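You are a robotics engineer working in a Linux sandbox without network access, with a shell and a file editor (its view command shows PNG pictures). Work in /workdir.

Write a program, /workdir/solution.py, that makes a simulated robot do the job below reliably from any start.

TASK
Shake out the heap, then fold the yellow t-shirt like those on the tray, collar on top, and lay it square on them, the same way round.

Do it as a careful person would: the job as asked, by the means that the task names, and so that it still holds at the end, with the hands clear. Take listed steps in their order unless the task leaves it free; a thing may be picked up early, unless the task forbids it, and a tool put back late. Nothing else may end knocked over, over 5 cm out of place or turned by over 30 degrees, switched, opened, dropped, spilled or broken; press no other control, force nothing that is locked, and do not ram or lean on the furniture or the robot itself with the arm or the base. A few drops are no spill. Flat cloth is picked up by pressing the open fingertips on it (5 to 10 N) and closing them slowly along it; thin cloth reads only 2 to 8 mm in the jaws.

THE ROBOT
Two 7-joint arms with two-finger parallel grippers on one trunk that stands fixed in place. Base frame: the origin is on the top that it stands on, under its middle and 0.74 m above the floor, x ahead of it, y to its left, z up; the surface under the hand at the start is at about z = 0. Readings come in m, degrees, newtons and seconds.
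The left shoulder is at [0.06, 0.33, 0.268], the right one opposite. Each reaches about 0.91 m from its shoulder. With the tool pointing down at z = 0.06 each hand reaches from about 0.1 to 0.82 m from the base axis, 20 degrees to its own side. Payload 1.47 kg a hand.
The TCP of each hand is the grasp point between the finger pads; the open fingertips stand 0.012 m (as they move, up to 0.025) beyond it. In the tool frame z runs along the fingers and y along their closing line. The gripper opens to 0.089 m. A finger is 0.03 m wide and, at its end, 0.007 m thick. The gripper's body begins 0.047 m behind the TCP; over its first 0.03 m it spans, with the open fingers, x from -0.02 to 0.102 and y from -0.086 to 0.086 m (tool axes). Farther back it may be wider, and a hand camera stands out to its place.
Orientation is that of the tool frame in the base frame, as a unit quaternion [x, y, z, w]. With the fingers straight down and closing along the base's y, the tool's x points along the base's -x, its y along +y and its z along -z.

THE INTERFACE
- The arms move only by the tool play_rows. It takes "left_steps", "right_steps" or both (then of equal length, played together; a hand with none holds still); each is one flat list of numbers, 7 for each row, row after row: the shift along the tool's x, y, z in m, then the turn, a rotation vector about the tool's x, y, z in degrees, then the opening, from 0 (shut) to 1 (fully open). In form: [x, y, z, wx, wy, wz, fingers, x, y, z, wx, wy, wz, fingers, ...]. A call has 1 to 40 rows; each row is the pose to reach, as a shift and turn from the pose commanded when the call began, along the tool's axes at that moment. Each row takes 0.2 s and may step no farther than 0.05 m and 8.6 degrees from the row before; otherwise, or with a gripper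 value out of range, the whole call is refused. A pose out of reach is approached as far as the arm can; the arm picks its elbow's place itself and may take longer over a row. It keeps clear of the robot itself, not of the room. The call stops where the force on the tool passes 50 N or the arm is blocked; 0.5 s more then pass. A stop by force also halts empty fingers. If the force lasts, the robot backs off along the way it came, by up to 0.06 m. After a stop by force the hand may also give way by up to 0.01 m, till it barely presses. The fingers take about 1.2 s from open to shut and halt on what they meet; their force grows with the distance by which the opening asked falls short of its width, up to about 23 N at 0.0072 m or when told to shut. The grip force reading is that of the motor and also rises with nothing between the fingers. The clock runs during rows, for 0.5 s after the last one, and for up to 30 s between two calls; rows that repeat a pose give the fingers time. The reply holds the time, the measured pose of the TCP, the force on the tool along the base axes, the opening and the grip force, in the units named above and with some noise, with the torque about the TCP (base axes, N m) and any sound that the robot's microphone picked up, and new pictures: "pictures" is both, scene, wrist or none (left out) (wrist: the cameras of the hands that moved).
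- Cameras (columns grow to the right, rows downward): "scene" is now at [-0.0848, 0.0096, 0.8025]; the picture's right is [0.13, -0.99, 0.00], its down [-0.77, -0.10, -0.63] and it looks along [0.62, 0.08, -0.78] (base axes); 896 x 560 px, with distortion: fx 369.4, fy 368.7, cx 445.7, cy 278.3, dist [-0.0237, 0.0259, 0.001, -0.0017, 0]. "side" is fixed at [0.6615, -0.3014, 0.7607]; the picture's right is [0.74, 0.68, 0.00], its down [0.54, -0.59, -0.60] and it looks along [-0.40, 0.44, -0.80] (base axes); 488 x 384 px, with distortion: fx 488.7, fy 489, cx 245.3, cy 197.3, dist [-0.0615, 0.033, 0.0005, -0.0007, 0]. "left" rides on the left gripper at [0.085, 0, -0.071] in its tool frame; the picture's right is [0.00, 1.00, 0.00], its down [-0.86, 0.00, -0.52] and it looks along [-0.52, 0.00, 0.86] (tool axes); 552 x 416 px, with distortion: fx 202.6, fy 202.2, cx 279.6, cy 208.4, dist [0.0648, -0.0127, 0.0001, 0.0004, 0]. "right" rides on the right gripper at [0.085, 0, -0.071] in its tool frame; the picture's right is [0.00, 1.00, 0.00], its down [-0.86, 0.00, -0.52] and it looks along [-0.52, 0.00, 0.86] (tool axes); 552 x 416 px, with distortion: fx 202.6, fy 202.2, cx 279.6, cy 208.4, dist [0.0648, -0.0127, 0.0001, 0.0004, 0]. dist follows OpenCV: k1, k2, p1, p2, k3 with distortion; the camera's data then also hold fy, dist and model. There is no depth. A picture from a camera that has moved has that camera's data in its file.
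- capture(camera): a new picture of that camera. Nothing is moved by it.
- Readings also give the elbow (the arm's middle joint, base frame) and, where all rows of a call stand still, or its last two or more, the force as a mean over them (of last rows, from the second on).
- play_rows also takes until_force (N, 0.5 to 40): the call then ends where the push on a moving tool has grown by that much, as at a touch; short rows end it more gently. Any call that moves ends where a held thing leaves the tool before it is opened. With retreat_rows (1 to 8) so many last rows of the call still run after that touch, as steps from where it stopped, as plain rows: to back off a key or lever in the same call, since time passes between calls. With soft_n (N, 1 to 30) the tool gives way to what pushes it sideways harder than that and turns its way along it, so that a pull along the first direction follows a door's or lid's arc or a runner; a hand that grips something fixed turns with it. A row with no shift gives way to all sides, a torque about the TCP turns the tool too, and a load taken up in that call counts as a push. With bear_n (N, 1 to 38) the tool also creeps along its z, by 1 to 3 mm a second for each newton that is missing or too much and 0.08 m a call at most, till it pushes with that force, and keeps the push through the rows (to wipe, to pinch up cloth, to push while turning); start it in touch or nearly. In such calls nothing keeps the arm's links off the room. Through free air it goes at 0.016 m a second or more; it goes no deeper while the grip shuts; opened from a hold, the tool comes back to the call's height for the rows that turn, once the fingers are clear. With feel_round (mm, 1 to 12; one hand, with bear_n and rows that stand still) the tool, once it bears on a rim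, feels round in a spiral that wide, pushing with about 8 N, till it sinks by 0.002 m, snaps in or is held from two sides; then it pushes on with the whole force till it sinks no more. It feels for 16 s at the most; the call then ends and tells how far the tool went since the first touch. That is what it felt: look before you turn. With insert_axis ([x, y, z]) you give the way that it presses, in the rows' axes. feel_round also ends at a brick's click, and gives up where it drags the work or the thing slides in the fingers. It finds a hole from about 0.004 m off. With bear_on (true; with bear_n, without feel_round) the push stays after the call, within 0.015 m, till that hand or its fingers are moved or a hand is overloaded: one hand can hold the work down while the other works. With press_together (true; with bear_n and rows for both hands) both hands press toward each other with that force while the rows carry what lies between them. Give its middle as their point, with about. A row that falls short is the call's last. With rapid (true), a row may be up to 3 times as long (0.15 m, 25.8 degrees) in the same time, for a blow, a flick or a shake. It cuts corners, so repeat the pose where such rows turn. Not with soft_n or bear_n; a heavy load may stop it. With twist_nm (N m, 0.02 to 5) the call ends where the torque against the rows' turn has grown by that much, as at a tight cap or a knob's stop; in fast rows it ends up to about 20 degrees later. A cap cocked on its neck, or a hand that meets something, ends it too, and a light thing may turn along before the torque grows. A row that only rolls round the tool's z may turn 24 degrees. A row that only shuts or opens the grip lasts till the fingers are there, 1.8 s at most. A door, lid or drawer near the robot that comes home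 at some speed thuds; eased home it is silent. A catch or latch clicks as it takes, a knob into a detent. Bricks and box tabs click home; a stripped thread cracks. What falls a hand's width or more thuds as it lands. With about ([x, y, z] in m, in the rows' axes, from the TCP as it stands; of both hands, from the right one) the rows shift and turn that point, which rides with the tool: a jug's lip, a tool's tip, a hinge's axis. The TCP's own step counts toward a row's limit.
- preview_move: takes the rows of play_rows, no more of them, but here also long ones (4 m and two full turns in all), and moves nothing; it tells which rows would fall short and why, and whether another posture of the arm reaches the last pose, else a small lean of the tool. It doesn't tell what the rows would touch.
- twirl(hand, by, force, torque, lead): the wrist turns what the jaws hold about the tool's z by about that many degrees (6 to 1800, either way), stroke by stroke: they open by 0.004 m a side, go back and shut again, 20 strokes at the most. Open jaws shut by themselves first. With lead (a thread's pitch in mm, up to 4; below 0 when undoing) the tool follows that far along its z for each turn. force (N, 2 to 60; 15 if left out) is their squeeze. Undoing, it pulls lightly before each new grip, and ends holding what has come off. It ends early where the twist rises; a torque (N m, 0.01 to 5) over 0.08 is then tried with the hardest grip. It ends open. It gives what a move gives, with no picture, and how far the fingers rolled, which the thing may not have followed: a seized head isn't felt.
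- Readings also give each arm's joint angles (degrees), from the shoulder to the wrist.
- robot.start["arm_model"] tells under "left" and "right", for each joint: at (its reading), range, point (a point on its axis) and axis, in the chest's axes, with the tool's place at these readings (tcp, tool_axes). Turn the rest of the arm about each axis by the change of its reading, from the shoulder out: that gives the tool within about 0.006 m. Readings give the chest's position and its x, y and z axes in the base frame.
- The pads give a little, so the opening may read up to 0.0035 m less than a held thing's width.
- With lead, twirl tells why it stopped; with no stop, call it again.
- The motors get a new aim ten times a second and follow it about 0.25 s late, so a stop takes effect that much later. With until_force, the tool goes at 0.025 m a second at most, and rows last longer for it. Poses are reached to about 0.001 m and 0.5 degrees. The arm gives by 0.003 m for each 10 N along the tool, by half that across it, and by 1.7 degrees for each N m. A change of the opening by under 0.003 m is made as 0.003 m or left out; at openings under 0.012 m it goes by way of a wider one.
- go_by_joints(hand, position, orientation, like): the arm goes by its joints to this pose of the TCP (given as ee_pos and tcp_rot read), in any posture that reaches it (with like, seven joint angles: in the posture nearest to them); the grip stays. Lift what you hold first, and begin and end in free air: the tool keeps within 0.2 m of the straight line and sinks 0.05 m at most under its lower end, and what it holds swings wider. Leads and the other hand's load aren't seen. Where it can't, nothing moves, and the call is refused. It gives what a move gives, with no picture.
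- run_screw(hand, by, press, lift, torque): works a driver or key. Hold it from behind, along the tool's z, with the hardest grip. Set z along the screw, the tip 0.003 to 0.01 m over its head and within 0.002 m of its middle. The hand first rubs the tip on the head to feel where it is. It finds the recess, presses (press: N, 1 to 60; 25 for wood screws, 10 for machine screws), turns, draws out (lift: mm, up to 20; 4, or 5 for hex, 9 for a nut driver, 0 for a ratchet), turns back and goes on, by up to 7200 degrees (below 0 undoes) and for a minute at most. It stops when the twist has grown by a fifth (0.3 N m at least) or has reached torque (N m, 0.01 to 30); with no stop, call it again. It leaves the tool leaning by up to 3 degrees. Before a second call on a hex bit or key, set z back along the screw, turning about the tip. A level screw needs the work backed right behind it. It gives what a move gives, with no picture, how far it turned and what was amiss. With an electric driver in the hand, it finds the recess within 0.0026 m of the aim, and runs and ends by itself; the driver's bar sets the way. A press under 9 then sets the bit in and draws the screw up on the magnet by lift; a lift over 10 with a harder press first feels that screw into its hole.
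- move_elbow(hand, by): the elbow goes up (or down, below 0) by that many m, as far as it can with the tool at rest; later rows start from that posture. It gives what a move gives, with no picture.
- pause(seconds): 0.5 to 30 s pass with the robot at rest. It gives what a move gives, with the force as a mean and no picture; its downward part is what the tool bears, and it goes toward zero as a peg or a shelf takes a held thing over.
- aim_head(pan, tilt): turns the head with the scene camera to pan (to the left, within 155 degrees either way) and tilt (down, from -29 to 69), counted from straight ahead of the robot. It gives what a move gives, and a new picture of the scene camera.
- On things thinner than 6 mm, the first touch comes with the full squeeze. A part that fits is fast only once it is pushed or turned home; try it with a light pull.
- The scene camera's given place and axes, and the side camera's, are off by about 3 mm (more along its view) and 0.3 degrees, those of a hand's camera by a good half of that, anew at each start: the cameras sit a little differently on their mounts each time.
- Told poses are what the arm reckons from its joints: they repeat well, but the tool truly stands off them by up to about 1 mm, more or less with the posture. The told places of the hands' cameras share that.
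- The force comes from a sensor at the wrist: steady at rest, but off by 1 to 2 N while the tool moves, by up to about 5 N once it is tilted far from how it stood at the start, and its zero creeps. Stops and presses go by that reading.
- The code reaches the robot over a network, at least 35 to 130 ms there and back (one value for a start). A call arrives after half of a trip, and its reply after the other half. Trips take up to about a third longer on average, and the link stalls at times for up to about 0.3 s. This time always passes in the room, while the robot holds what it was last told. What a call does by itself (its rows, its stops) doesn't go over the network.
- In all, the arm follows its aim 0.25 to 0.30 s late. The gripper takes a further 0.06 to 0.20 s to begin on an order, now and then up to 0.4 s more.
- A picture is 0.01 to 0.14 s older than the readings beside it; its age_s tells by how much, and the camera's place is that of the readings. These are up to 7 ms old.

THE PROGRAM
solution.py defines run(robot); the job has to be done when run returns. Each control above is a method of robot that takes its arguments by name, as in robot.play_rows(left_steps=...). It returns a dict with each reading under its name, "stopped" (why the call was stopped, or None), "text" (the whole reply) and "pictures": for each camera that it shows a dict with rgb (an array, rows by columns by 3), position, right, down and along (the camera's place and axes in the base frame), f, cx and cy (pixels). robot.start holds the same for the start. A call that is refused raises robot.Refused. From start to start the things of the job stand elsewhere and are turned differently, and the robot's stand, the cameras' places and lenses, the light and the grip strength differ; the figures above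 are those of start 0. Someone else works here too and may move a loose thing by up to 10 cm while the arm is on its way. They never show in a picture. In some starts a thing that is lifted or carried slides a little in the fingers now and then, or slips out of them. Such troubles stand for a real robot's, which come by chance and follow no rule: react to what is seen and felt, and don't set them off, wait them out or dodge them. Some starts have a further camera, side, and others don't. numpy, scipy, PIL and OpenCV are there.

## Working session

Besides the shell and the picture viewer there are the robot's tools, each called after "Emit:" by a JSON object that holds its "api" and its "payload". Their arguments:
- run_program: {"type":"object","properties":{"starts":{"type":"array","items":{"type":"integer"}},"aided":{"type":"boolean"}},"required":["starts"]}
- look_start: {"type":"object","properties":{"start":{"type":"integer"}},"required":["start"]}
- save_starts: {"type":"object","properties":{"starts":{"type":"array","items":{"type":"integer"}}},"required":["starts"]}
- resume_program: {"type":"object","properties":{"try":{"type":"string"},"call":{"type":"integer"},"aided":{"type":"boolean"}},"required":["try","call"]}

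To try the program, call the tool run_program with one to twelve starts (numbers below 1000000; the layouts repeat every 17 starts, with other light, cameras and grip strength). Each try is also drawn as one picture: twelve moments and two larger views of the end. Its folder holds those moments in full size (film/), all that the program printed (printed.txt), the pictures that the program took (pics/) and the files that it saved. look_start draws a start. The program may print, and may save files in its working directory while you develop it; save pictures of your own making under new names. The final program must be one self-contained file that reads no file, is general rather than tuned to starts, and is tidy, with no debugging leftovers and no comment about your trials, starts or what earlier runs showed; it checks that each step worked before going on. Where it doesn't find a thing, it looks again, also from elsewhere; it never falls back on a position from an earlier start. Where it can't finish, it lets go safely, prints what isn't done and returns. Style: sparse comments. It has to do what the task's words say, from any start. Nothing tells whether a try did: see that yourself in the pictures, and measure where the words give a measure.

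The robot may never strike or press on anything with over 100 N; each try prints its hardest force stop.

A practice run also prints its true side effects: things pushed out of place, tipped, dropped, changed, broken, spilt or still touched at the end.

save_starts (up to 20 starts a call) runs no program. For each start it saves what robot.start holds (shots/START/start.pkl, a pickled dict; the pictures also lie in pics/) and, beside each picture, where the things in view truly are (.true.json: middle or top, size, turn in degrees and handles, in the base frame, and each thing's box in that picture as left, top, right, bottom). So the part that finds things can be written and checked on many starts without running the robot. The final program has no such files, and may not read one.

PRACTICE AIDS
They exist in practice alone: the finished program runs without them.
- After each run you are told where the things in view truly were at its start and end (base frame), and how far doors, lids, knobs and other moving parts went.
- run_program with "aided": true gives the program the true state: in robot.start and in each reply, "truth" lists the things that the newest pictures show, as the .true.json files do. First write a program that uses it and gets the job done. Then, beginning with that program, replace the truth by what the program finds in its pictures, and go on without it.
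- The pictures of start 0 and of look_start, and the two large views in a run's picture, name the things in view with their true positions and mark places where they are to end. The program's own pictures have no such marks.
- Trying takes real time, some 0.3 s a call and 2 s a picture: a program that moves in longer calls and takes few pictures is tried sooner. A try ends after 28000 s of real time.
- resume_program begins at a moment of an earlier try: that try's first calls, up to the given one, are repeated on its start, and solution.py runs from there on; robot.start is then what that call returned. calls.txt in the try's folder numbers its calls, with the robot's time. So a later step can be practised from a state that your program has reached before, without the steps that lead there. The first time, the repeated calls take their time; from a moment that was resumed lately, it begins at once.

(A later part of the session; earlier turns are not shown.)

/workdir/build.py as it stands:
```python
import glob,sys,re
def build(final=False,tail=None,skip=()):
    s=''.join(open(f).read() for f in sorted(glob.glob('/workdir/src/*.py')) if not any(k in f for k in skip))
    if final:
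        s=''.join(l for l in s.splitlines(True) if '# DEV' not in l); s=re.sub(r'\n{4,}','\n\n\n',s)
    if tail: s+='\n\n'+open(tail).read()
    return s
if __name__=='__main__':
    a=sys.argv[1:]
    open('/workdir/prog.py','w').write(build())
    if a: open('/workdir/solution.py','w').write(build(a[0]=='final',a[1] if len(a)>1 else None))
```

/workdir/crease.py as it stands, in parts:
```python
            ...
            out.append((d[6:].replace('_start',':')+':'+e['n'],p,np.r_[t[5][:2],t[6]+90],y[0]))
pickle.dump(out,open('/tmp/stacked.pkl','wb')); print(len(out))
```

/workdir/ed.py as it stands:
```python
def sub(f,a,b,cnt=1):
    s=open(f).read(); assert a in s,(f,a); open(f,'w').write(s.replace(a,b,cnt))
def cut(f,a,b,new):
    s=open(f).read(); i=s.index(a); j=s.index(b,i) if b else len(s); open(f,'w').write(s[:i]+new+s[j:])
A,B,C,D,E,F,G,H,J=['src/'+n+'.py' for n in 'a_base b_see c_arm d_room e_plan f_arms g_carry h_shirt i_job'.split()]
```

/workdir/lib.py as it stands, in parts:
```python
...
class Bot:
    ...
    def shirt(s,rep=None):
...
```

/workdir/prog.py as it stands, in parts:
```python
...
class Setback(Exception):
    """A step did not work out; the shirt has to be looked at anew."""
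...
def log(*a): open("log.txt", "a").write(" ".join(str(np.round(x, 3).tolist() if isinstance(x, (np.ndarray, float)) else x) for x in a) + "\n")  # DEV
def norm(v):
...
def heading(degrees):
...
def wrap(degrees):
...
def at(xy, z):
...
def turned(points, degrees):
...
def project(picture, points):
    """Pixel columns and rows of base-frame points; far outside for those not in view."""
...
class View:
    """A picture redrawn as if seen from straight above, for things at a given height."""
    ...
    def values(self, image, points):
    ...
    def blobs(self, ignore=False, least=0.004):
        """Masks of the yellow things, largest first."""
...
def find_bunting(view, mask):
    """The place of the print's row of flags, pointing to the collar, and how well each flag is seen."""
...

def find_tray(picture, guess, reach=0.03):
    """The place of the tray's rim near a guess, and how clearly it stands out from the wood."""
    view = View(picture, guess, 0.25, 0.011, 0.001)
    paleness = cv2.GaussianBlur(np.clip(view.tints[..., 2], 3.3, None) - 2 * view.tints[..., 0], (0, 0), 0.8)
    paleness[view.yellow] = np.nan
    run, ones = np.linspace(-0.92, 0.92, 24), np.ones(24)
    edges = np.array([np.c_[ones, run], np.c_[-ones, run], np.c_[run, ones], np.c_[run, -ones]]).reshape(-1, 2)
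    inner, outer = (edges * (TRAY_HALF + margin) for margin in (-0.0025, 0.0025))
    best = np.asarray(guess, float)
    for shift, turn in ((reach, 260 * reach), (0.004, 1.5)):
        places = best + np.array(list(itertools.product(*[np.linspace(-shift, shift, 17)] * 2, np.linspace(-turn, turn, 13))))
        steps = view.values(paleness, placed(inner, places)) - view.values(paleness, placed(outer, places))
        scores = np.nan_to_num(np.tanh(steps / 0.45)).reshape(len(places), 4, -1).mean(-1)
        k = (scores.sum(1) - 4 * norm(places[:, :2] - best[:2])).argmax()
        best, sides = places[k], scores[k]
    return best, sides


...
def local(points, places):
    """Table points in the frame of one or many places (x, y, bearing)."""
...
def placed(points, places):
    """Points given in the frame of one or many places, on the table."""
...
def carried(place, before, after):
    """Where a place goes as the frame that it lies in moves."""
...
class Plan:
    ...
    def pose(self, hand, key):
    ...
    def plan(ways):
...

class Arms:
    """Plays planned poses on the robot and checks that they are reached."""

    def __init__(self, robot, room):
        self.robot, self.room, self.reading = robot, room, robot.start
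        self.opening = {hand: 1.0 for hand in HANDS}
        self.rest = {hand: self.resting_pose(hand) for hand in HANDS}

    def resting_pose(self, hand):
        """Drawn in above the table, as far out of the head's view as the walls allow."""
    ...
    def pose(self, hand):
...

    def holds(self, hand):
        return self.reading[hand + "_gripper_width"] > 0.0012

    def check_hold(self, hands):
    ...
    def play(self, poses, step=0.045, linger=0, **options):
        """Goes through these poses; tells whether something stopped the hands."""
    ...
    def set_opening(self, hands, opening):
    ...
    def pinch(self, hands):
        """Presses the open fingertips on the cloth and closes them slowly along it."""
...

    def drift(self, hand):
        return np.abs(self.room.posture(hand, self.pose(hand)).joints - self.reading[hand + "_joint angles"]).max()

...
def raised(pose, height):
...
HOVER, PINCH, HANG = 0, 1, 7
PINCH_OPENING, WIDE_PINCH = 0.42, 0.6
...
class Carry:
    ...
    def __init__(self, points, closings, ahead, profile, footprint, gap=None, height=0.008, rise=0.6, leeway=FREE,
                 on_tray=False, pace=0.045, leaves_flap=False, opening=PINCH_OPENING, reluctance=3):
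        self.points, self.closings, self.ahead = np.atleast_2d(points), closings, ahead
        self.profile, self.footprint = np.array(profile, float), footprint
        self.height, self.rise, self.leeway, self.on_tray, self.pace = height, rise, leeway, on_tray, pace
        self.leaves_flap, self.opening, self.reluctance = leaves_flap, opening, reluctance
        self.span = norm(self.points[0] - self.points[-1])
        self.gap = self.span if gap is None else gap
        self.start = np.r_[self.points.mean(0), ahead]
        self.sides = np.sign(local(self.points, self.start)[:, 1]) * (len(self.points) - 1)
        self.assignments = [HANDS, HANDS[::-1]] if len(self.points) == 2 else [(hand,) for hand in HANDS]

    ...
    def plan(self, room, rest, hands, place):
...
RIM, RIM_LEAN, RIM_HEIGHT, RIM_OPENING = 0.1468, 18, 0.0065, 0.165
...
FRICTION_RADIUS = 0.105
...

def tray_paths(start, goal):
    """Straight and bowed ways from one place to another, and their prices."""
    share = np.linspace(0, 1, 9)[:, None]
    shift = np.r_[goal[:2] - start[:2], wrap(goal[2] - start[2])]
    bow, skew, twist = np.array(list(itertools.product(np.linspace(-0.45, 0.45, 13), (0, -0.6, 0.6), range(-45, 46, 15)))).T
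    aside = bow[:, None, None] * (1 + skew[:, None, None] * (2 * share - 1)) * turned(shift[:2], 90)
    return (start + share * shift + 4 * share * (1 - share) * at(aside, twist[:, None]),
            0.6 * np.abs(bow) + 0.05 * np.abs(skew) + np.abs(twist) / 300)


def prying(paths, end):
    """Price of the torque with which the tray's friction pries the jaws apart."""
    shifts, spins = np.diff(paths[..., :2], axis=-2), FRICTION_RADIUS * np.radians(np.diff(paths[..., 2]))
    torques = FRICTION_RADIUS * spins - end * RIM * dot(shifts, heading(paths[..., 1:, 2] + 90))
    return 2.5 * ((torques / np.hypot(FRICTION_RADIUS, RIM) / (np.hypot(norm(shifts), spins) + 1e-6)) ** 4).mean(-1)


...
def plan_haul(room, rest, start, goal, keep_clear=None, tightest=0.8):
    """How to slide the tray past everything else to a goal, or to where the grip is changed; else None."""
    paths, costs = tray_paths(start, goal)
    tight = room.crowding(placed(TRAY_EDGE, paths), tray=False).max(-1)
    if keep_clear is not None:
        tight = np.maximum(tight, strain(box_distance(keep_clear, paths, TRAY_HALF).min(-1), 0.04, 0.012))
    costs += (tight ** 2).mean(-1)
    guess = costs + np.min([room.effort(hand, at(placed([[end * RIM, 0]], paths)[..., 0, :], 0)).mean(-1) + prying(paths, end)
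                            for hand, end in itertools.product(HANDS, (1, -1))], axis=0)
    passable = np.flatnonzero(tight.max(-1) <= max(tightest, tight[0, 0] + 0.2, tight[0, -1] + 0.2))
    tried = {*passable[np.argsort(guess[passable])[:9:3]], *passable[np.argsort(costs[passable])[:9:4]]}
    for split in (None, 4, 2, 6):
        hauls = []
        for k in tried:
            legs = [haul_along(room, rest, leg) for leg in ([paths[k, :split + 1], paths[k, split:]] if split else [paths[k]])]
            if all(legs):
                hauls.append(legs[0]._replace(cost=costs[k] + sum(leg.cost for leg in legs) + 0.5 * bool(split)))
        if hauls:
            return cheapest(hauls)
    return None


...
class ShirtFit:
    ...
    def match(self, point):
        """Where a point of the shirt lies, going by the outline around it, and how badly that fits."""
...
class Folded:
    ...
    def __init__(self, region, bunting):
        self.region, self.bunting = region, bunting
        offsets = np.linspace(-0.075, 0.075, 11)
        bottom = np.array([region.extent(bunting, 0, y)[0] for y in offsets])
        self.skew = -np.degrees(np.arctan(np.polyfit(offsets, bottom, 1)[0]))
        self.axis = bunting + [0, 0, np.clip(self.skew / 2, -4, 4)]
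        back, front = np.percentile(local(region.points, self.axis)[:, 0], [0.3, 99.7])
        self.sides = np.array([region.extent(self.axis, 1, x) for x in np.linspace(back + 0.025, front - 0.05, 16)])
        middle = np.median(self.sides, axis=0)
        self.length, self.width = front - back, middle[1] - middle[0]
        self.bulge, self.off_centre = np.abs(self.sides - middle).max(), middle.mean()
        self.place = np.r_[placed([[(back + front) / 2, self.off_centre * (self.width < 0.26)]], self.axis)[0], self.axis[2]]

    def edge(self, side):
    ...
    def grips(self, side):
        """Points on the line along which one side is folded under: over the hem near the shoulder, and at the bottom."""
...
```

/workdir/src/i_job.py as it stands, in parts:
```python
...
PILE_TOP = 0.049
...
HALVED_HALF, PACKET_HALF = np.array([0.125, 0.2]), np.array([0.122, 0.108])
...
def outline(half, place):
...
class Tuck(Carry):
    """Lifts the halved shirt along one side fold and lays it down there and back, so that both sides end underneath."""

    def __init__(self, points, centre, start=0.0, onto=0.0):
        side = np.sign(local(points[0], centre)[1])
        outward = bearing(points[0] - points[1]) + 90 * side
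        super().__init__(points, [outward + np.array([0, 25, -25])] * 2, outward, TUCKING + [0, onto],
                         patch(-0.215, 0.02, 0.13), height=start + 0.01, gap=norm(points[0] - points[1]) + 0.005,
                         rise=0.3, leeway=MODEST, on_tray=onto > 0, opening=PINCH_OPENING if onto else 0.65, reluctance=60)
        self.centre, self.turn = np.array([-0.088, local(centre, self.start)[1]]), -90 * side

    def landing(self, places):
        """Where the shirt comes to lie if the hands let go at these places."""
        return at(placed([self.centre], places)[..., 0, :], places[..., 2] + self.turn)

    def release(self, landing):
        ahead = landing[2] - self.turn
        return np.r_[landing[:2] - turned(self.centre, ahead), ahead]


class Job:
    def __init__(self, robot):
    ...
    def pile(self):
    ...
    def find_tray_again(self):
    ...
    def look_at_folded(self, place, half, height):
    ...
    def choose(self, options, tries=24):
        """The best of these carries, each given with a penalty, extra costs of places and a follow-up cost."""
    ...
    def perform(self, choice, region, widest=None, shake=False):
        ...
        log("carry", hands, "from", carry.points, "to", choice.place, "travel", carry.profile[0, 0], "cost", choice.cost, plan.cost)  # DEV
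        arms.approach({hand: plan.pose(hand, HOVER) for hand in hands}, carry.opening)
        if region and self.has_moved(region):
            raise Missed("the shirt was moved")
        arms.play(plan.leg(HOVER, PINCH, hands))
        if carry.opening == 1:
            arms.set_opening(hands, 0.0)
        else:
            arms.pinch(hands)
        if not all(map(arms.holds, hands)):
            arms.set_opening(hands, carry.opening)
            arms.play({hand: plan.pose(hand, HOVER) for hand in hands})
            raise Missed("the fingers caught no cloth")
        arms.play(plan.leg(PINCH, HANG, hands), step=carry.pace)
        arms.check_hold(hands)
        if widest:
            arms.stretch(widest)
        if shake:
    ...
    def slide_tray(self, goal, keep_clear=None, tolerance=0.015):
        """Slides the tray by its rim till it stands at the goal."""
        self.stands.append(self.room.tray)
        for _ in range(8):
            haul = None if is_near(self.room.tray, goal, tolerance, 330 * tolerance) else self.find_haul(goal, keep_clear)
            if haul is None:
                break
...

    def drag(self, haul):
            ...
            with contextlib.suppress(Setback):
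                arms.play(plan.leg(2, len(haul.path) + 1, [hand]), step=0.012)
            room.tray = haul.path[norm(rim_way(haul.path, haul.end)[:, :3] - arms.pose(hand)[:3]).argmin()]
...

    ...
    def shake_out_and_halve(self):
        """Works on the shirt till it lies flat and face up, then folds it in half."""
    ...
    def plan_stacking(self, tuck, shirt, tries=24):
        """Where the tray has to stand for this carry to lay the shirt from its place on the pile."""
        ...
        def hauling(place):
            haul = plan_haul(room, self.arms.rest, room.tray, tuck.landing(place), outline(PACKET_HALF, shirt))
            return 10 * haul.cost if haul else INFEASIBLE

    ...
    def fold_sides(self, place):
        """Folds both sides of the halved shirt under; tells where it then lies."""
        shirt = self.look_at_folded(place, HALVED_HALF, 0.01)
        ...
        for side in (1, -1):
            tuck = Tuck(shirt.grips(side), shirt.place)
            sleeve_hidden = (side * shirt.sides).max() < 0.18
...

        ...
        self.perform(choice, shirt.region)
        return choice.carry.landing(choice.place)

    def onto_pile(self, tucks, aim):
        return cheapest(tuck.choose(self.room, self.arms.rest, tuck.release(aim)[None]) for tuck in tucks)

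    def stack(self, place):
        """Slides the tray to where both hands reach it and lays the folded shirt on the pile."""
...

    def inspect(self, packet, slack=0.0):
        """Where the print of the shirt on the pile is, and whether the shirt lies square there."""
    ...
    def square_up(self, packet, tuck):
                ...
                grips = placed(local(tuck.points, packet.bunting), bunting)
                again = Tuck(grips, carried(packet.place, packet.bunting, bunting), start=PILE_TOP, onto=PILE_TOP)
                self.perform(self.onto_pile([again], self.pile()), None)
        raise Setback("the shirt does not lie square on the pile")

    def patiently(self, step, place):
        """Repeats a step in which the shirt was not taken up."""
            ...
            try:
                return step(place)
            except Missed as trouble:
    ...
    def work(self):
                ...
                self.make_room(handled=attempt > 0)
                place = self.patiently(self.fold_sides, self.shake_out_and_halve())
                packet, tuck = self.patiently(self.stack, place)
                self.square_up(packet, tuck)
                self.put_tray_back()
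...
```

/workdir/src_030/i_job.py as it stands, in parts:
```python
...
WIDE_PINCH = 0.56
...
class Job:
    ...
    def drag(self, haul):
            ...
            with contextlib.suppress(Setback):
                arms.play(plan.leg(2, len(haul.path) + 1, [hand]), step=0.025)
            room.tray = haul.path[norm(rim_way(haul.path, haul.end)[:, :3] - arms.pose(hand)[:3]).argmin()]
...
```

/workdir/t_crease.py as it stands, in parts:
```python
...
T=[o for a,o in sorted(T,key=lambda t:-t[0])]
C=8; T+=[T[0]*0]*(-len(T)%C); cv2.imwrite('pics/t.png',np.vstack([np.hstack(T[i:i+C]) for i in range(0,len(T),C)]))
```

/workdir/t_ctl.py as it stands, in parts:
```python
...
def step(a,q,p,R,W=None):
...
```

```bash
cd /workdir && sed -n 14,26p runs/035_start319/calls.txt | cut -c1-500; cat runs/035_start319/printed.txt | head; grep -rh "passed its limit" runs/*/log.txt | cut -c1-200 | tail -12
```

```text
14 32.1 s capture
15 33.6 s play_rows
16 34.9 s play_rows
17 36.1 s play_rows
18 39.6 s play_rows
19 40.9 s play_rows
20 42.7 s play_rows
21 42.7 s capture
22 46.2 s play_rows
23 46.2 s capture
24 47.9 s play_rows
25 49.1 s play_rows
26 50.3 s play_rows
Not done: the shirt is still not folded after a long time
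    r 2251.0 [0.376, 0.04, 0.175] [160, -2, 16] F [-1.9, 0.3, -0.7] w 0.0367 [68, -2, -24, 128, 17, 46, -126] stopped in row 39 (right hand): the force on the tool passed its limit at 58 N (the readin
    l 2283.7 [0.306, 0.098, 0.173] [-10, 24, 12] F [-0.7, 1.0, 0.0] w 0.0367 [13, -38, 46, 153, -1, 51, 43] stopped in row 39 (left hand): the force on the tool passed its limit at 60 N (the reading
    r 2283.7 [0.378, 0.04, 0.177] [159, -2, 16] F [-1.8, 0.3, -0.4] w 0.0367 [56, -2, -12, 128, 17, 45, -126] stopped in row 39 (left hand): the force on the tool passed its limit at 60 N (the reading
    l 237.5 [0.411, 0.022, 0.392] [-89, 38, -2] F [0.7, -2.1, -2.5] w 0.0042 [26, -26, 23, 123, -21, 55, -32] stopped in row 4 (left hand): the force on the tool passed its limit at 50 N (the readings
    r 237.5 [0.414, -0.488, 0.388] [-84, 39, 2] F [0.4, 1.8, -1.7] w 0.0053 [4, -52, -27, 140, -8, 52, 67] stopped in row 4 (left hand): the force on the tool passed its limit at 50 N (the readings
    l 430.0 [0.338, -0.014, 0.177] [177, -9, -3] F [-0.2, 1.2, -1.2] w 0.0376 [8, 0, 38, 121, 10, 64, -141] stopped in row 13 (left hand): the force on the tool passed its limit at 62 N (the reading
    r 430.0 [0.291, -0.057, 0.171] [129, 19, 8] F [0.5, -0.8, -2.0] w 0.0376 [32, -37, 24, 159, 6, 37, -80] stopped in row 13 (left hand): the force on the tool passed its limit at 62 N (the reading
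    l 485.2 [0.334, -0.034, 0.191] [-175, -9, -15] F [1.0, -0.1, 0.1] w 0.0376 [11, -6, 32, 127, 25, 57, -145] stopped in row 9 (right hand): the force on the tool passed its limit at 50 N (the readin
    r 485.2 [0.289, -0.05, 0.183] [130, 16, 24] F [0.3, 1.0, -0.6] w 0.0376 [43, -42, 8, 168, 18, 27, -93] stopped in row 9 (right hand): the force on the tool passed its limit at 50 N (the reading
    l 540.1 [0.339, -0.016, 0.179] [177, -10, -3] F [0.1, 0.8, 0.0] w 0.0367 [7, 0, 39, 120, 10, 64, -141] stopped in row 14 (left hand): the force on the tool passed its limit at 63 N (the reading
    r 540.1 [0.291, -0.056, 0.172] [130, 19, 9] F [1.3, -1.1, -1.2] w 0.0372 [33, -37, 23, 160, 6, 37, -80] stopped in row 14 (left hand): the force on the tool passed its limit at 63 N (the reading
    r 39.6 [0.341, -0.566, 0.012] [-73, 17, 5] F [-0.7, 2.1, 4.1] w 0.0000 [-50, 2, 7, 155, 47, 21, -13] stopped in row 15 (right hand): the force on the tool passed its limit at 50 N (the readin
```

```bash
cd /workdir && cat > e4.py <<'EOF'
from ed import *
# hauls
sub(J,"[hand]), step=0.012)","[hand]), step=0.025)")
sub(J,"        for _ in range(8):\n            haul = None","        for _ in range(12):\n            haul = None")
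sub(J,"return 10 * haul.cost if haul","return 20 * haul.cost if haul")
sub(G,"    return 2.5 * ((torques","    return 4 * ((torques")
cut(G,"def tray_paths(start, goal):","def prying(",'''def bowed_paths(start, goal):
    """Straight and bowed ways from one place to another, and their prices."""
    share = np.linspace(0, 1, 9)[:, None]
    shift = np.r_[goal[:2] - start[:2], wrap(goal[2] - start[2])]
    bow, skew, twist = np.array(list(itertools.product(np.linspace(-0.45, 0.45, 13), (0, -0.6, 0.6), range(-45, 46, 15)))).T
    aside = bow[:, None, None] * (1 + skew[:, None, None] * (2 * share - 1)) * turned(shift[:2], 90)
    return (start + share * shift + 4 * share * (1 - share) * at(aside, twist[:, None]),
            0.6 * np.abs(bow) + 0.05 * np.abs(skew) + np.abs(twist) / 300)


def shunting_paths(start, goal):
    """Ways along the tray's length with one turn between, about the point round which it swings by itself."""
    bearings = start[2] + wrap(goal[2] - start[2]) * np.array([0, 0, 0, 0.25, 0.5, 0.75, 1, 1, 1])
    ahead = heading(bearings)
    paths = []
    for pivot in np.array([1, 0.6, -0.6, -1]) * FRICTION_RADIUS ** 2 / RIM:
        way = goal[:2] - start[:2] + pivot * (ahead[-1] - ahead[0])
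        first = np.clip(np.linalg.lstsq(ahead[[0, -1]].T, way, rcond=0.1)[0][0], -0.4, 0.4) * ahead[0]
        pivots = np.outer([0, 0.5, 1, 1, 1, 1, 1, 1, 1], first) + np.outer([0, 0, 0, 0, 0, 0, 0, 0.5, 1], way - first)
        paths.append(at(start[:2] + pivots - pivot * (ahead - ahead[0]), bearings))
    paths = np.array(paths)
    return paths, 0.05 + norm(np.diff(paths[..., :2], axis=1)).sum(1) - norm(goal[:2] - start[:2])


''')
sub(G,"    paths, costs = tray_paths(start, goal)\n","    paths, costs = map(np.concatenate, zip(bowed_paths(start, goal), shunting_paths(start, goal)))\n")
sub(G,"    tried = {*passable[np.argsort(guess[passable])[:9:3]],","    tried = {*passable[np.argsort(guess[passable])[:10:3]],")
# tucks
sub(J,"""        self.centre, self.turn = np.array([-0.088, local(centre, self.start)[1]]), -90 * side
""","""        self.centre, self.side = local(centre, self.start) + [0.01, 0], side
""")
sub(J,"places[..., 2] + self.turn)","places[..., 2] - 90 * self.side)")
sub(J,"ahead = landing[2] - self.turn","ahead = landing[2] + 90 * self.side")
sub(J,"    def __init__(self, points, centre, start=0.0, onto=0.0):","    def __init__(self, points, centre, wide=False, start=0.0, onto=0.0):")
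sub(J,"opening=PINCH_OPENING if onto else 0.65, reluctance=60)","opening=0.65 if wide else PINCH_OPENING, reluctance=60,\n                         thinnest=0.0038)")
sub(G,"opening=PINCH_OPENING, reluctance=3):","opening=PINCH_OPENING, reluctance=3, thinnest=EMPTY_JAWS):")
sub(G,"self.leaves_flap, self.opening, self.reluctance = leaves_flap, opening, reluctance","self.leaves_flap, self.opening, self.reluctance, self.thinnest = leaves_flap, opening, reluctance, thinnest")
sub(F,"class Arms:\n","EMPTY_JAWS = 0.0012\n\n\nclass Arms:\n")
sub(F,"""    def holds(self, hand):
        return self.reading[hand + "_gripper_width"] > 0.0012
""","""    def holds(self, hand, thinnest=EMPTY_JAWS):
        return self.reading[hand + "_gripper_width"] > thinnest
""")
sub(H,"""        self.place = np.r_[placed([[(back + front) / 2, self.off_centre * (self.width < 0.26)]], self.axis)[0], self.axis[2]]
""","""        self.middle, self.place = at(placed([[(back + front) / 2, y] for y in (0, self.off_centre)], self.axis), self.axis[2])
""")
sub(J,"tuck = Tuck(shirt.grips(side), shirt.place)","tuck = Tuck(shirt.grips(side), shirt.middle, wide=True)")
sub(J,'''        """Folds both sides of the halved shirt under; tells where it then lies."""''','''        """Folds both sides of the halved shirt under; tells where it then lies, and by which side it was held."""''')
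sub(J,"        return choice.carry.landing(choice.place)\n","        return choice.carry.landing(choice.place), choice.carry.side\n")
cut(J,"    def stack(self, place):","    def inspect(",'''    def stack(self, place, side):
        """Slides the tray to where both hands reach it and lays the folded shirt on the pile, held by the same side."""
        for _ in range(3):
            packet = self.look_at_folded(place, PACKET_HALF, 0.018)
            edge, place = packet.edge(side), packet.place
            if not (0.222 < packet.length < 0.264 and 0.16 < packet.width < 0.28 and 0.091 < edge.mean() < 0.16 and np.ptp(edge) < 0.03):
                raise Setback("the shirt is not folded to the size of the others")
            tuck = Tuck(packet.grips(side), packet.middle, wide=edge.max() > 0.13, onto=PILE_TOP)
            if self.onto_pile(tuck, self.room.tray):
                self.find_tray_again()
                choice = self.onto_pile(tuck, self.pile())
                if choice:
                    self.perform(choice, packet.region)
                    return packet, tuck
            choice = self.plan_stacking(tuck, place) or self.plan_stacking(tuck, place, tries=80)
            if choice is None:
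                break
            self.slide_tray(tuck.landing(choice.place), outline(PACKET_HALF, place))
        raise Setback("there is no room for the tray beside the folded shirt")

''')
cut(J,"    def onto_pile(self, tucks, aim):","    def stack(",'''    def onto_pile(self, tuck, aim):
        return tuck.choose(self.room, self.arms.rest, tuck.release(aim)[None])

''')
sub(J,"""                again = Tuck(grips, carried(packet.place, packet.bunting, bunting), start=PILE_TOP, onto=PILE_TOP)
                self.perform(self.onto_pile([again], self.pile()), None)
""","""                again = Tuck(grips, carried(packet.middle, packet.bunting, bunting), start=PILE_TOP, onto=PILE_TOP)
                with contextlib.suppress(Missed):
                    self.perform(self.onto_pile(again, self.pile()), None)
""")
sub(J,"    def patiently(self, step, place):","    def patiently(self, step, *arguments):")
sub(J,"return step(place)","return step(*arguments)")
sub(J,"""                place = self.patiently(self.fold_sides, self.shake_out_and_halve())
                packet, tuck = self.patiently(self.stack, place)
""","""                place, side = self.patiently(self.fold_sides, self.shake_out_and_halve())
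                packet, tuck = self.patiently(self.stack, place, side)
""")
# pinch again
sub(J,"""        else:
            arms.pinch(hands)
        if not all""","""        else:
            arms.pinch(hands)
            for hand in hands:
                if not arms.holds(hand, carry.thinnest):
                    arms.pinch_again(hand, plan.pose(hand, PINCH), max(carry.opening, WIDE_PINCH))
        if not all""")
sub(F,"    def drift(self, hand):",'''    def pinch_again(self, hand, pose, opening):
        log("  pinch again", hand)  # DEV
        self.set_opening([hand], 0.2)
        self.play({hand: raised(pose, 0.02)})
        self.set_opening([hand], opening)
        self.play({hand: pose})
        self.pinch([hand])

    def drift(self, hand):''')
EOF
python3 e4.py && python3 build.py && grep -n "Folded(\|\.place" src/i_job.py | grep -v choice | cut -c1-170
```

```text
51:        self.places = self.expected = self.watched = self.top = self.overlaid = None
90:                    top = Folded(Region(mask, view.origin, view.cell), bunting).place
116:        self.places = places_on_table(room)
170:                shirt = Folded(region, bunting)
171:                log("oblong", shirt.place, "size", shirt.length, shirt.width, "bulge", shirt.bulge, "off", shirt.off_centre, "skew", shirt.skew)  # DEV
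197:        return pair_effort(self.room, placed(points, self.places))
233:        next_hold += sum(0.7 * (np.abs(wrap(self.places[:, 2] - tried)) < 40) for tried in bearings_tried)
276:        bearings = previous.place[2] + np.array([90 * previous.carry.sides[0], 0]) if spreads else None
292:        trail = placed([previous.carry.profile[0] * [1, 0]], previous.place)[0] if last in ("heap", "tip") else WORK_SPOT
403:        turns = np.abs(wrap(self.places[:, 2] - (self.stands + [room.tray])[0][2]))
404:        places = self.places[(turns < 70) & (norm(self.places[:, :2] - WORK_SPOT) > 0.5) & (self.places[:, 1] < 0)]
426:        nearness = 10 * short_of(box_distance(self.places, tray, TRAY_HALF), 0.25) + 5 * short_of(self.places[:, 1], 0.1)
470:        room, trays = self.room, tuck.landing(self.places)
481:        return tuck.choose(room, self.arms.rest, self.places[kept], extra, hauling, tries)
499:            leaves_room = -2 * np.clip(norm(tuck.landing(self.places)[:, :2] - self.room.tray[:2]), 0, 0.75)
512:            edge, place = packet.edge(side), packet.place
541:        along, across = local(carried(packet.place, packet.bunting, bunting), pile)[0], local(bunting, pile)[1]
```

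```bash
cd /workdir && cat > tw.py <<'EOF'
import glob,re,sys
for d in sorted(sum([glob.glob(f'runs/{r}_*') for r in sys.argv[1:]],[])):
    L=open(d+'/log.txt').read().split('\n'); out=[]
    for i,l in enumerate(L):
        if l.startswith('carry') and 'travel -0.055' in l:
            ws=[]
            for k in L[i+1:i+60]:
                if k.startswith(('carry','setback','oblong','stacked')): break
                m=re.match(r'^    ([lr]) \S+ \[\S+ \S+ (\S+)\].* w (\S+)',k)
                if m and float(m[3])<0.02: ws.append(round(float(m[3])*1000,1))
                if 'pinch again' in k: ws.append('A')
            out.append(str(ws[:6 if 'A' in ws else 4]))
        elif l.startswith('oblong'): m=re.match(r'oblong .* size (\S+) (\S+) bulge (\S+) off (\S+) skew (\S+)',l); out.append('<%sx%s o%s>'%(m[1],m[2],m[4]))
        elif l.startswith('stacked'): out.append('S')
    print(d[5:],' '.join(out))
EOF
python3 tw.py 030 035
```

```text
030_start204 <0.241x0.396 o0.019> [6.3, 8.0, 6.3, 7.7] <0.243x0.189 o-0.009> <0.243x0.189 o-0.009> [5.3, 8.4, 4.6, 7.3] <0.236x0.36 o0.028> [7.7, 7.3, 7.3, 7.3] <0.24x0.203 o0.001> <0.241x0.203 o0.002> [4.9, 4.6, 4.6, 3.5] S S
030_start205 <0.25x0.396 o-0.006> [7.2, 7.2, 6.5, 6.7] <0.254x0.199 o0.003> <0.255x0.198 o0.002> [7.2, 6.7, 6.5, 6.5] S S
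030_start207 <0.24x0.348 o0.01> [7.5, 6.9, 7.2, 6.9] <0.25x0.208 o-0.011> <0.251x0.208 o-0.011> [5.1, 7.5, 2.4, 7.2] S S
030_start210 <0.24x0.406 o0.015> [6.9, 6.3, 6.3, 6.3] <0.24x0.223 o-0.004> <0.239x0.222 o-0.003> [6.3, 6.3, 5.9, 5.9] S S
030_start212 <0.234x0.358 o0.029> [6.4, 6.8, 6.4, 5.9] <0.243x0.227 o-0.001> <0.243x0.228 o-0.0> [] <0.243x0.227 o-0.001> [] <0.243x0.228 o-0.0> [] <0.236x0.357 o0.036> [6.8, 6.8, 6.4, 6.4] <0.239x0.238 o-0.005> <0.239x0.238 o-0.005> [4.0, 6.4, 3.5, 4.8]
030_start220 <0.245x0.338 o0.029> [6.5, 5.9, 5.9, 5.9] <0.245x0.215 o0.008> <0.245x0.214 o0.007> [6.8, 4.7, 5.3, 4.3] S [4.0, 5.9, 3.7, 4.7] S [5.6, 6.8, 4.7, 5.9] <0.242x0.364 o0.031> [7.7, 6.5, 7.7, 5.9] <0.241x0.229 o-0.005> <0.24x0.23 o-0.004> [6.8, 5.6, 6.8, 4.7] S S
035_start307 <0.238x0.346 o-0.022> [6.7, 6.7, 6.7, 6.5] <0.235x0.212 o-0.005> <0.236x0.213 o-0.005> [6.5, 2.7, 3.2, 2.7] S [0.0, 3.2]
035_start308 <0.253x0.384 o-0.002> [7.6, 5.2, 7.2, 5.2] <0.257x0.208 o-0.006> <0.256x0.208 o-0.006> [5.9, 6.5, 4.9, 4.0] S S
035_start309 <0.235x0.369 o-0.009> [7.7, 8.8, 7.2, 8.3] <0.25x0.192 o-0.017> <0.249x0.192 o-0.018> [2.9, 8.8, 2.4, 8.3] S
035_start310 <0.23x0.34 o-0.018> [7.2, 6.7, 7.2, 6.7] <0.242x0.193 o-0.019> <0.242x0.192 o-0.019> [8.1, 7.5, 7.5, 6.4] S S
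035_start311 <0.238x0.371 o0.02> [7.1, 7.6, 6.7, 7.1] <0.25x0.198 o-0.014> <0.252x0.198 o-0.015> [7.1, 6.7, 6.7, 6.7] S S
035_start314 <0.237x0.38 o-0.012> [6.8, 6.5, 6.1, 6.1] <0.232x0.222 o0.023> <0.233x0.221 o0.022> [6.1, 3.7, 4.8, 3.7]
035_start315 <0.239x0.351 o-0.027> [7.5, 7.2, 7.2, 6.7] <0.24x0.211 o0.001> <0.239x0.211 o0.001> [7.2, 6.7, 6.4, 6.1] S S
035_start317 <0.242x0.388 o0.014> [6.5, 7.3, 6.5, 6.7] <0.244x0.206 o0.006> <0.245x0.206 o0.006> [7.3, 5.9, 6.7, 5.1] S S
035_start318 <0.246x0.404 o-0.028> <0.238x0.385 o-0.025> [6.7, 7.7, 6.7, 7.2] <0.244x0.204 o-0.004> <0.244x0.205 o-0.003> [7.2, 7.9, 6.5, 7.7] S S
035_start319 <0.233x0.388 o-0.021> [7.1, 7.6, 6.7, 7.1] <0.24x0.203 o-0.007> <0.241x0.203 o-0.007> [6.3, 6.3, 6.1, 6.1] S [0.0, 6.7] <0.256x0.358 o0.03>
035_start320 <0.244x0.387 o0.015> [7.7, 7.0, 7.0, 6.7] <0.247x0.211 o0.002> <0.247x0.211 o0.002> [7.7, 6.7, 6.4, 6.1] S
035_start322 
```

```bash
cd /workdir && python3 crease.py 025 026 027 030 035 && cat > t_crease2.py <<'EOF'
import pickle,cv2,numpy as np
from prog import *
D=pickle.load(open('/tmp/stacked.pkl','rb'))
def crease(p,pile):
    view=View(p,pile,0.3,PILE_TOP+0.03)
    bunting,fl=find_bunting(view,view.blobs()[0])
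    light=cv2.GaussianBlur(np.nan_to_num(view.tints[...,2]),(0,0),1.5)
    lines=cv2.morphologyEx(light,cv2.MORPH_BLACKHAT,cv2.getStructuringElement(cv2.MORPH_ELLIPSE,(11,11)))
    b=local(view.points,bunting)
    zone=(b[...,0]>-0.115)&(np.abs(b[...,1])<0.07)&(b[...,0]<-0.086)
    return np.percentile(lines[zone],97),fl.min(),view.points[zone]
T=[]
for n,p,pl,y in D:
    S=200; c=0.0015; g=(S/2-np.moveaxis(np.indices((S,S)),0,-1))*c
    o=cv2.remap(p['rgb'],project(p,at(placed(g.reshape(-1,2),pl).reshape(S,S,2),0.079)),None,cv2.INTER_CUBIC)[...,::-1].copy()
    a,b,z=crease(p,pl); cv2.polylines(o,[cv2.convexHull((S/2-local(z,pl)[:,::-1]/c).astype(np.int32))],1,(255,0,0),1)
    for k,t in enumerate((n,'%.3f %.2f'%(a,b))):
        pos=(3,12+14*k); cv2.putText(o,t,pos,0,0.45,(0,0,0),3,cv2.LINE_AA); cv2.putText(o,t,pos,0,0.45,(255,255,255),1,cv2.LINE_AA)
    T.append((a,o))
print(np.round(sorted([a for a,o in T])[::-1],3))
T=[o for a,o in sorted(T,key=lambda t:-t[0])][:32]
C=8; T+=[T[0]*0]*(-len(T)%C); cv2.imwrite('pics/t.png',np.vstack([np.hstack(T[i:i+C]) for i in range(0,len(T),C)]))
EOF
python3 t_crease2.py
```

```text
54
[0.248 0.218 0.163 0.155 0.136 0.123 0.095 0.074 0.071 0.07  0.066 0.065
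 0.062 0.058 0.057 0.056 0.053 0.053 0.053 0.053 0.052 0.05  0.05  0.048
 0.047 0.047 0.046 0.045 0.045 0.045 0.041 0.04  0.039 0.038 0.037 0.036
 0.036 0.035 0.035 0.035 0.033 0.032 0.03  0.03  0.029 0.029 0.029 0.027
 0.027 0.026 0.025 0.023 0.023 0.017]
```

View /workdir/pics/t.png

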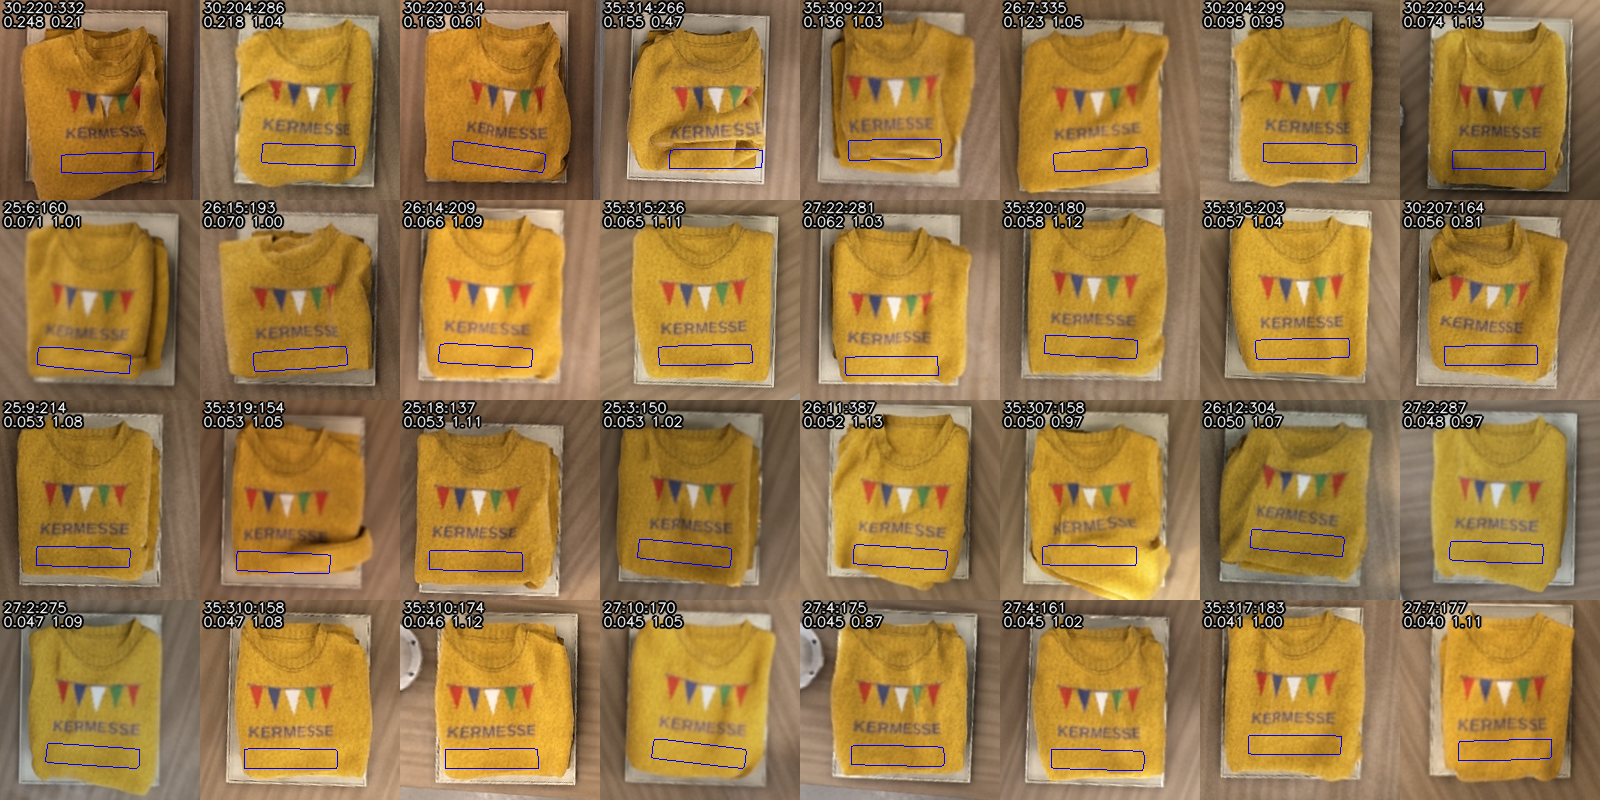

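```bash
cd /workdir && sed -i 's/zone=(b\[...,0\]>-0.115)&(np.abs(b\[...,1\])<0.07)&(b\[...,0\]<-0.086)/zone=(b[...,0]>-0.118)\&(np.abs(b[...,1])<0.055)\&(b[...,0]<-0.08)/' t_crease2.py && sed -i 's/\[:32\]/[:16]/' t_crease2.py && python3 t_crease2.py
```

```text
[0.261 0.245 0.186 0.137 0.135 0.117 0.073 0.071 0.071 0.068 0.062 0.06
 0.056 0.056 0.049 0.049 0.049 0.049 0.048 0.047 0.045 0.044 0.044 0.043
 0.043 0.041 0.04  0.039 0.038 0.038 0.038 0.037 0.036 0.035 0.033 0.032
 0.031 0.031 0.03  0.029 0.029 0.029 0.028 0.027 0.027 0.027 0.027 0.026
 0.025 0.025 0.024 0.023 0.022 0.018]
```

View /workdir/pics/t.png

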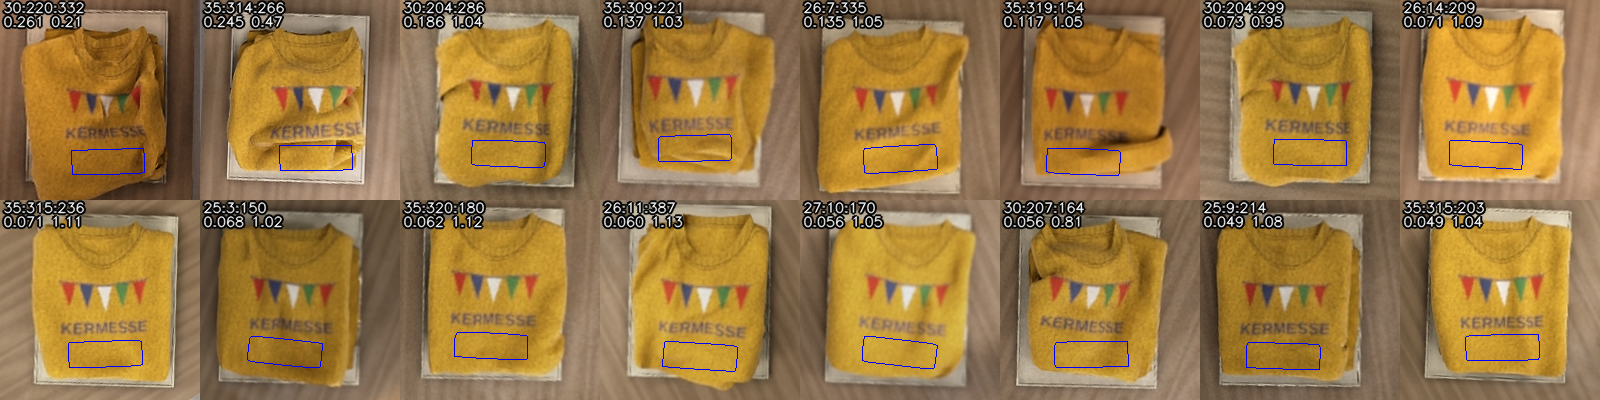

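```bash
cd /workdir && cat > t_crease3.py <<'EOF'
import pickle,cv2,numpy as np
from prog import *
D=pickle.load(open('/tmp/stacked.pkl','rb'))
T=[]
for n,p,pile,y in D:
    if n not in('30:204:286','30:220:332','35:309:221','26:7:335','35:307:158','25:6:160'): continue
    view=View(p,pile,0.17,PILE_TOP+0.03)
    bunting,fl=find_bunting(view,view.blobs()[0])
    light=cv2.GaussianBlur(np.nan_to_num(view.tints[...,2]),(0,0),1.5)
    lines=cv2.morphologyEx(light,cv2.MORPH_BLACKHAT,cv2.getStructuringElement(cv2.MORPH_ELLIPSE,(11,11)))
    b=local(view.points,bunting)
    zone=(b[...,0]>-0.118)&(np.abs(b[...,1])<0.055)&(b[...,0]<-0.08)
    a=np.clip(lines*800,0,255).astype(np.uint8); im=np.dstack([a,a,a]); im[zone,0]=160
    l=np.clip((light-np.median(light[zone]))*250+128,0,255).astype(np.uint8)
    T.append(cv2.resize(np.vstack([im,np.dstack([l]*3)]),None,fx=1.5,fy=1.5)); print(n,np.percentile(lines[zone],97))
cv2.imwrite('pics/t.png',np.hstack(T))
EOF
python3 t_crease3.py
```

```text
25:6:160 0.022990143
26:7:335 0.13472722
30:204:286 0.18556876
30:220:332 0.26067826
35:307:158 0.038067084
35:309:221 0.13677877
```

View /workdir/pics/t.png

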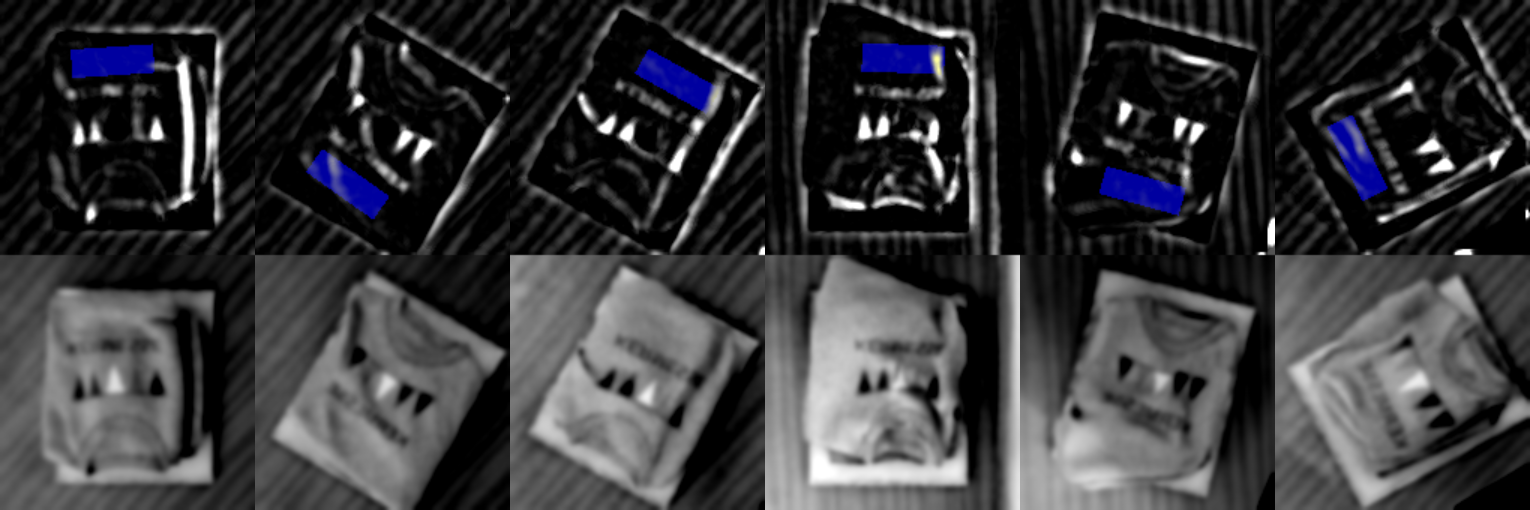

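```bash
cd /workdir && cat > e5.py <<'EOF'
from ed import *
sub(B,"def find_tray(picture, guess, reach=0.03):",'''def creasing(view, bunting):
    """How dark the lines are that run across the shirt below its print."""
    grid = np.moveaxis(np.mgrid[-0.124:-0.07:0.002, -0.06:0.06:0.002], 0, -1)
    light = view.values(cv2.GaussianBlur(np.nan_to_num(view.tints[..., 2]), (0, 0), 1.5), placed(grid, bunting))
    return np.percentile(cv2.morphologyEx(light, cv2.MORPH_BLACKHAT, np.ones((11, 1), np.uint8))[3:-4], 97)


def find_tray(picture, guess, reach=0.03):''')
EOF
python3 e5.py; python3 build.py; python3 - <<'EOF'
s=open('/workdir/t_crease2.py').read()
s=s.replace("return np.percentile(lines[zone],97),","return creasing(view,bunting),")
open('/workdir/t_crease2.py','w').write(s)
EOF
python3 t_crease2.py
```

```text
[0.203 0.129 0.09  0.087 0.077 0.074 0.072 0.067 0.063 0.061 0.057 0.056
 0.053 0.052 0.05  0.05  0.049 0.046 0.045 0.043 0.042 0.041 0.039 0.036
 0.036 0.033 0.032 0.03  0.028 0.028 0.028 0.028 0.028 0.027 0.026 0.025
 0.025 0.025 0.024 0.022 0.022 0.021 0.02  0.02  0.019 0.018 0.017 0.016
 0.016 0.015 0.014 0.014 0.013 0.013]
```

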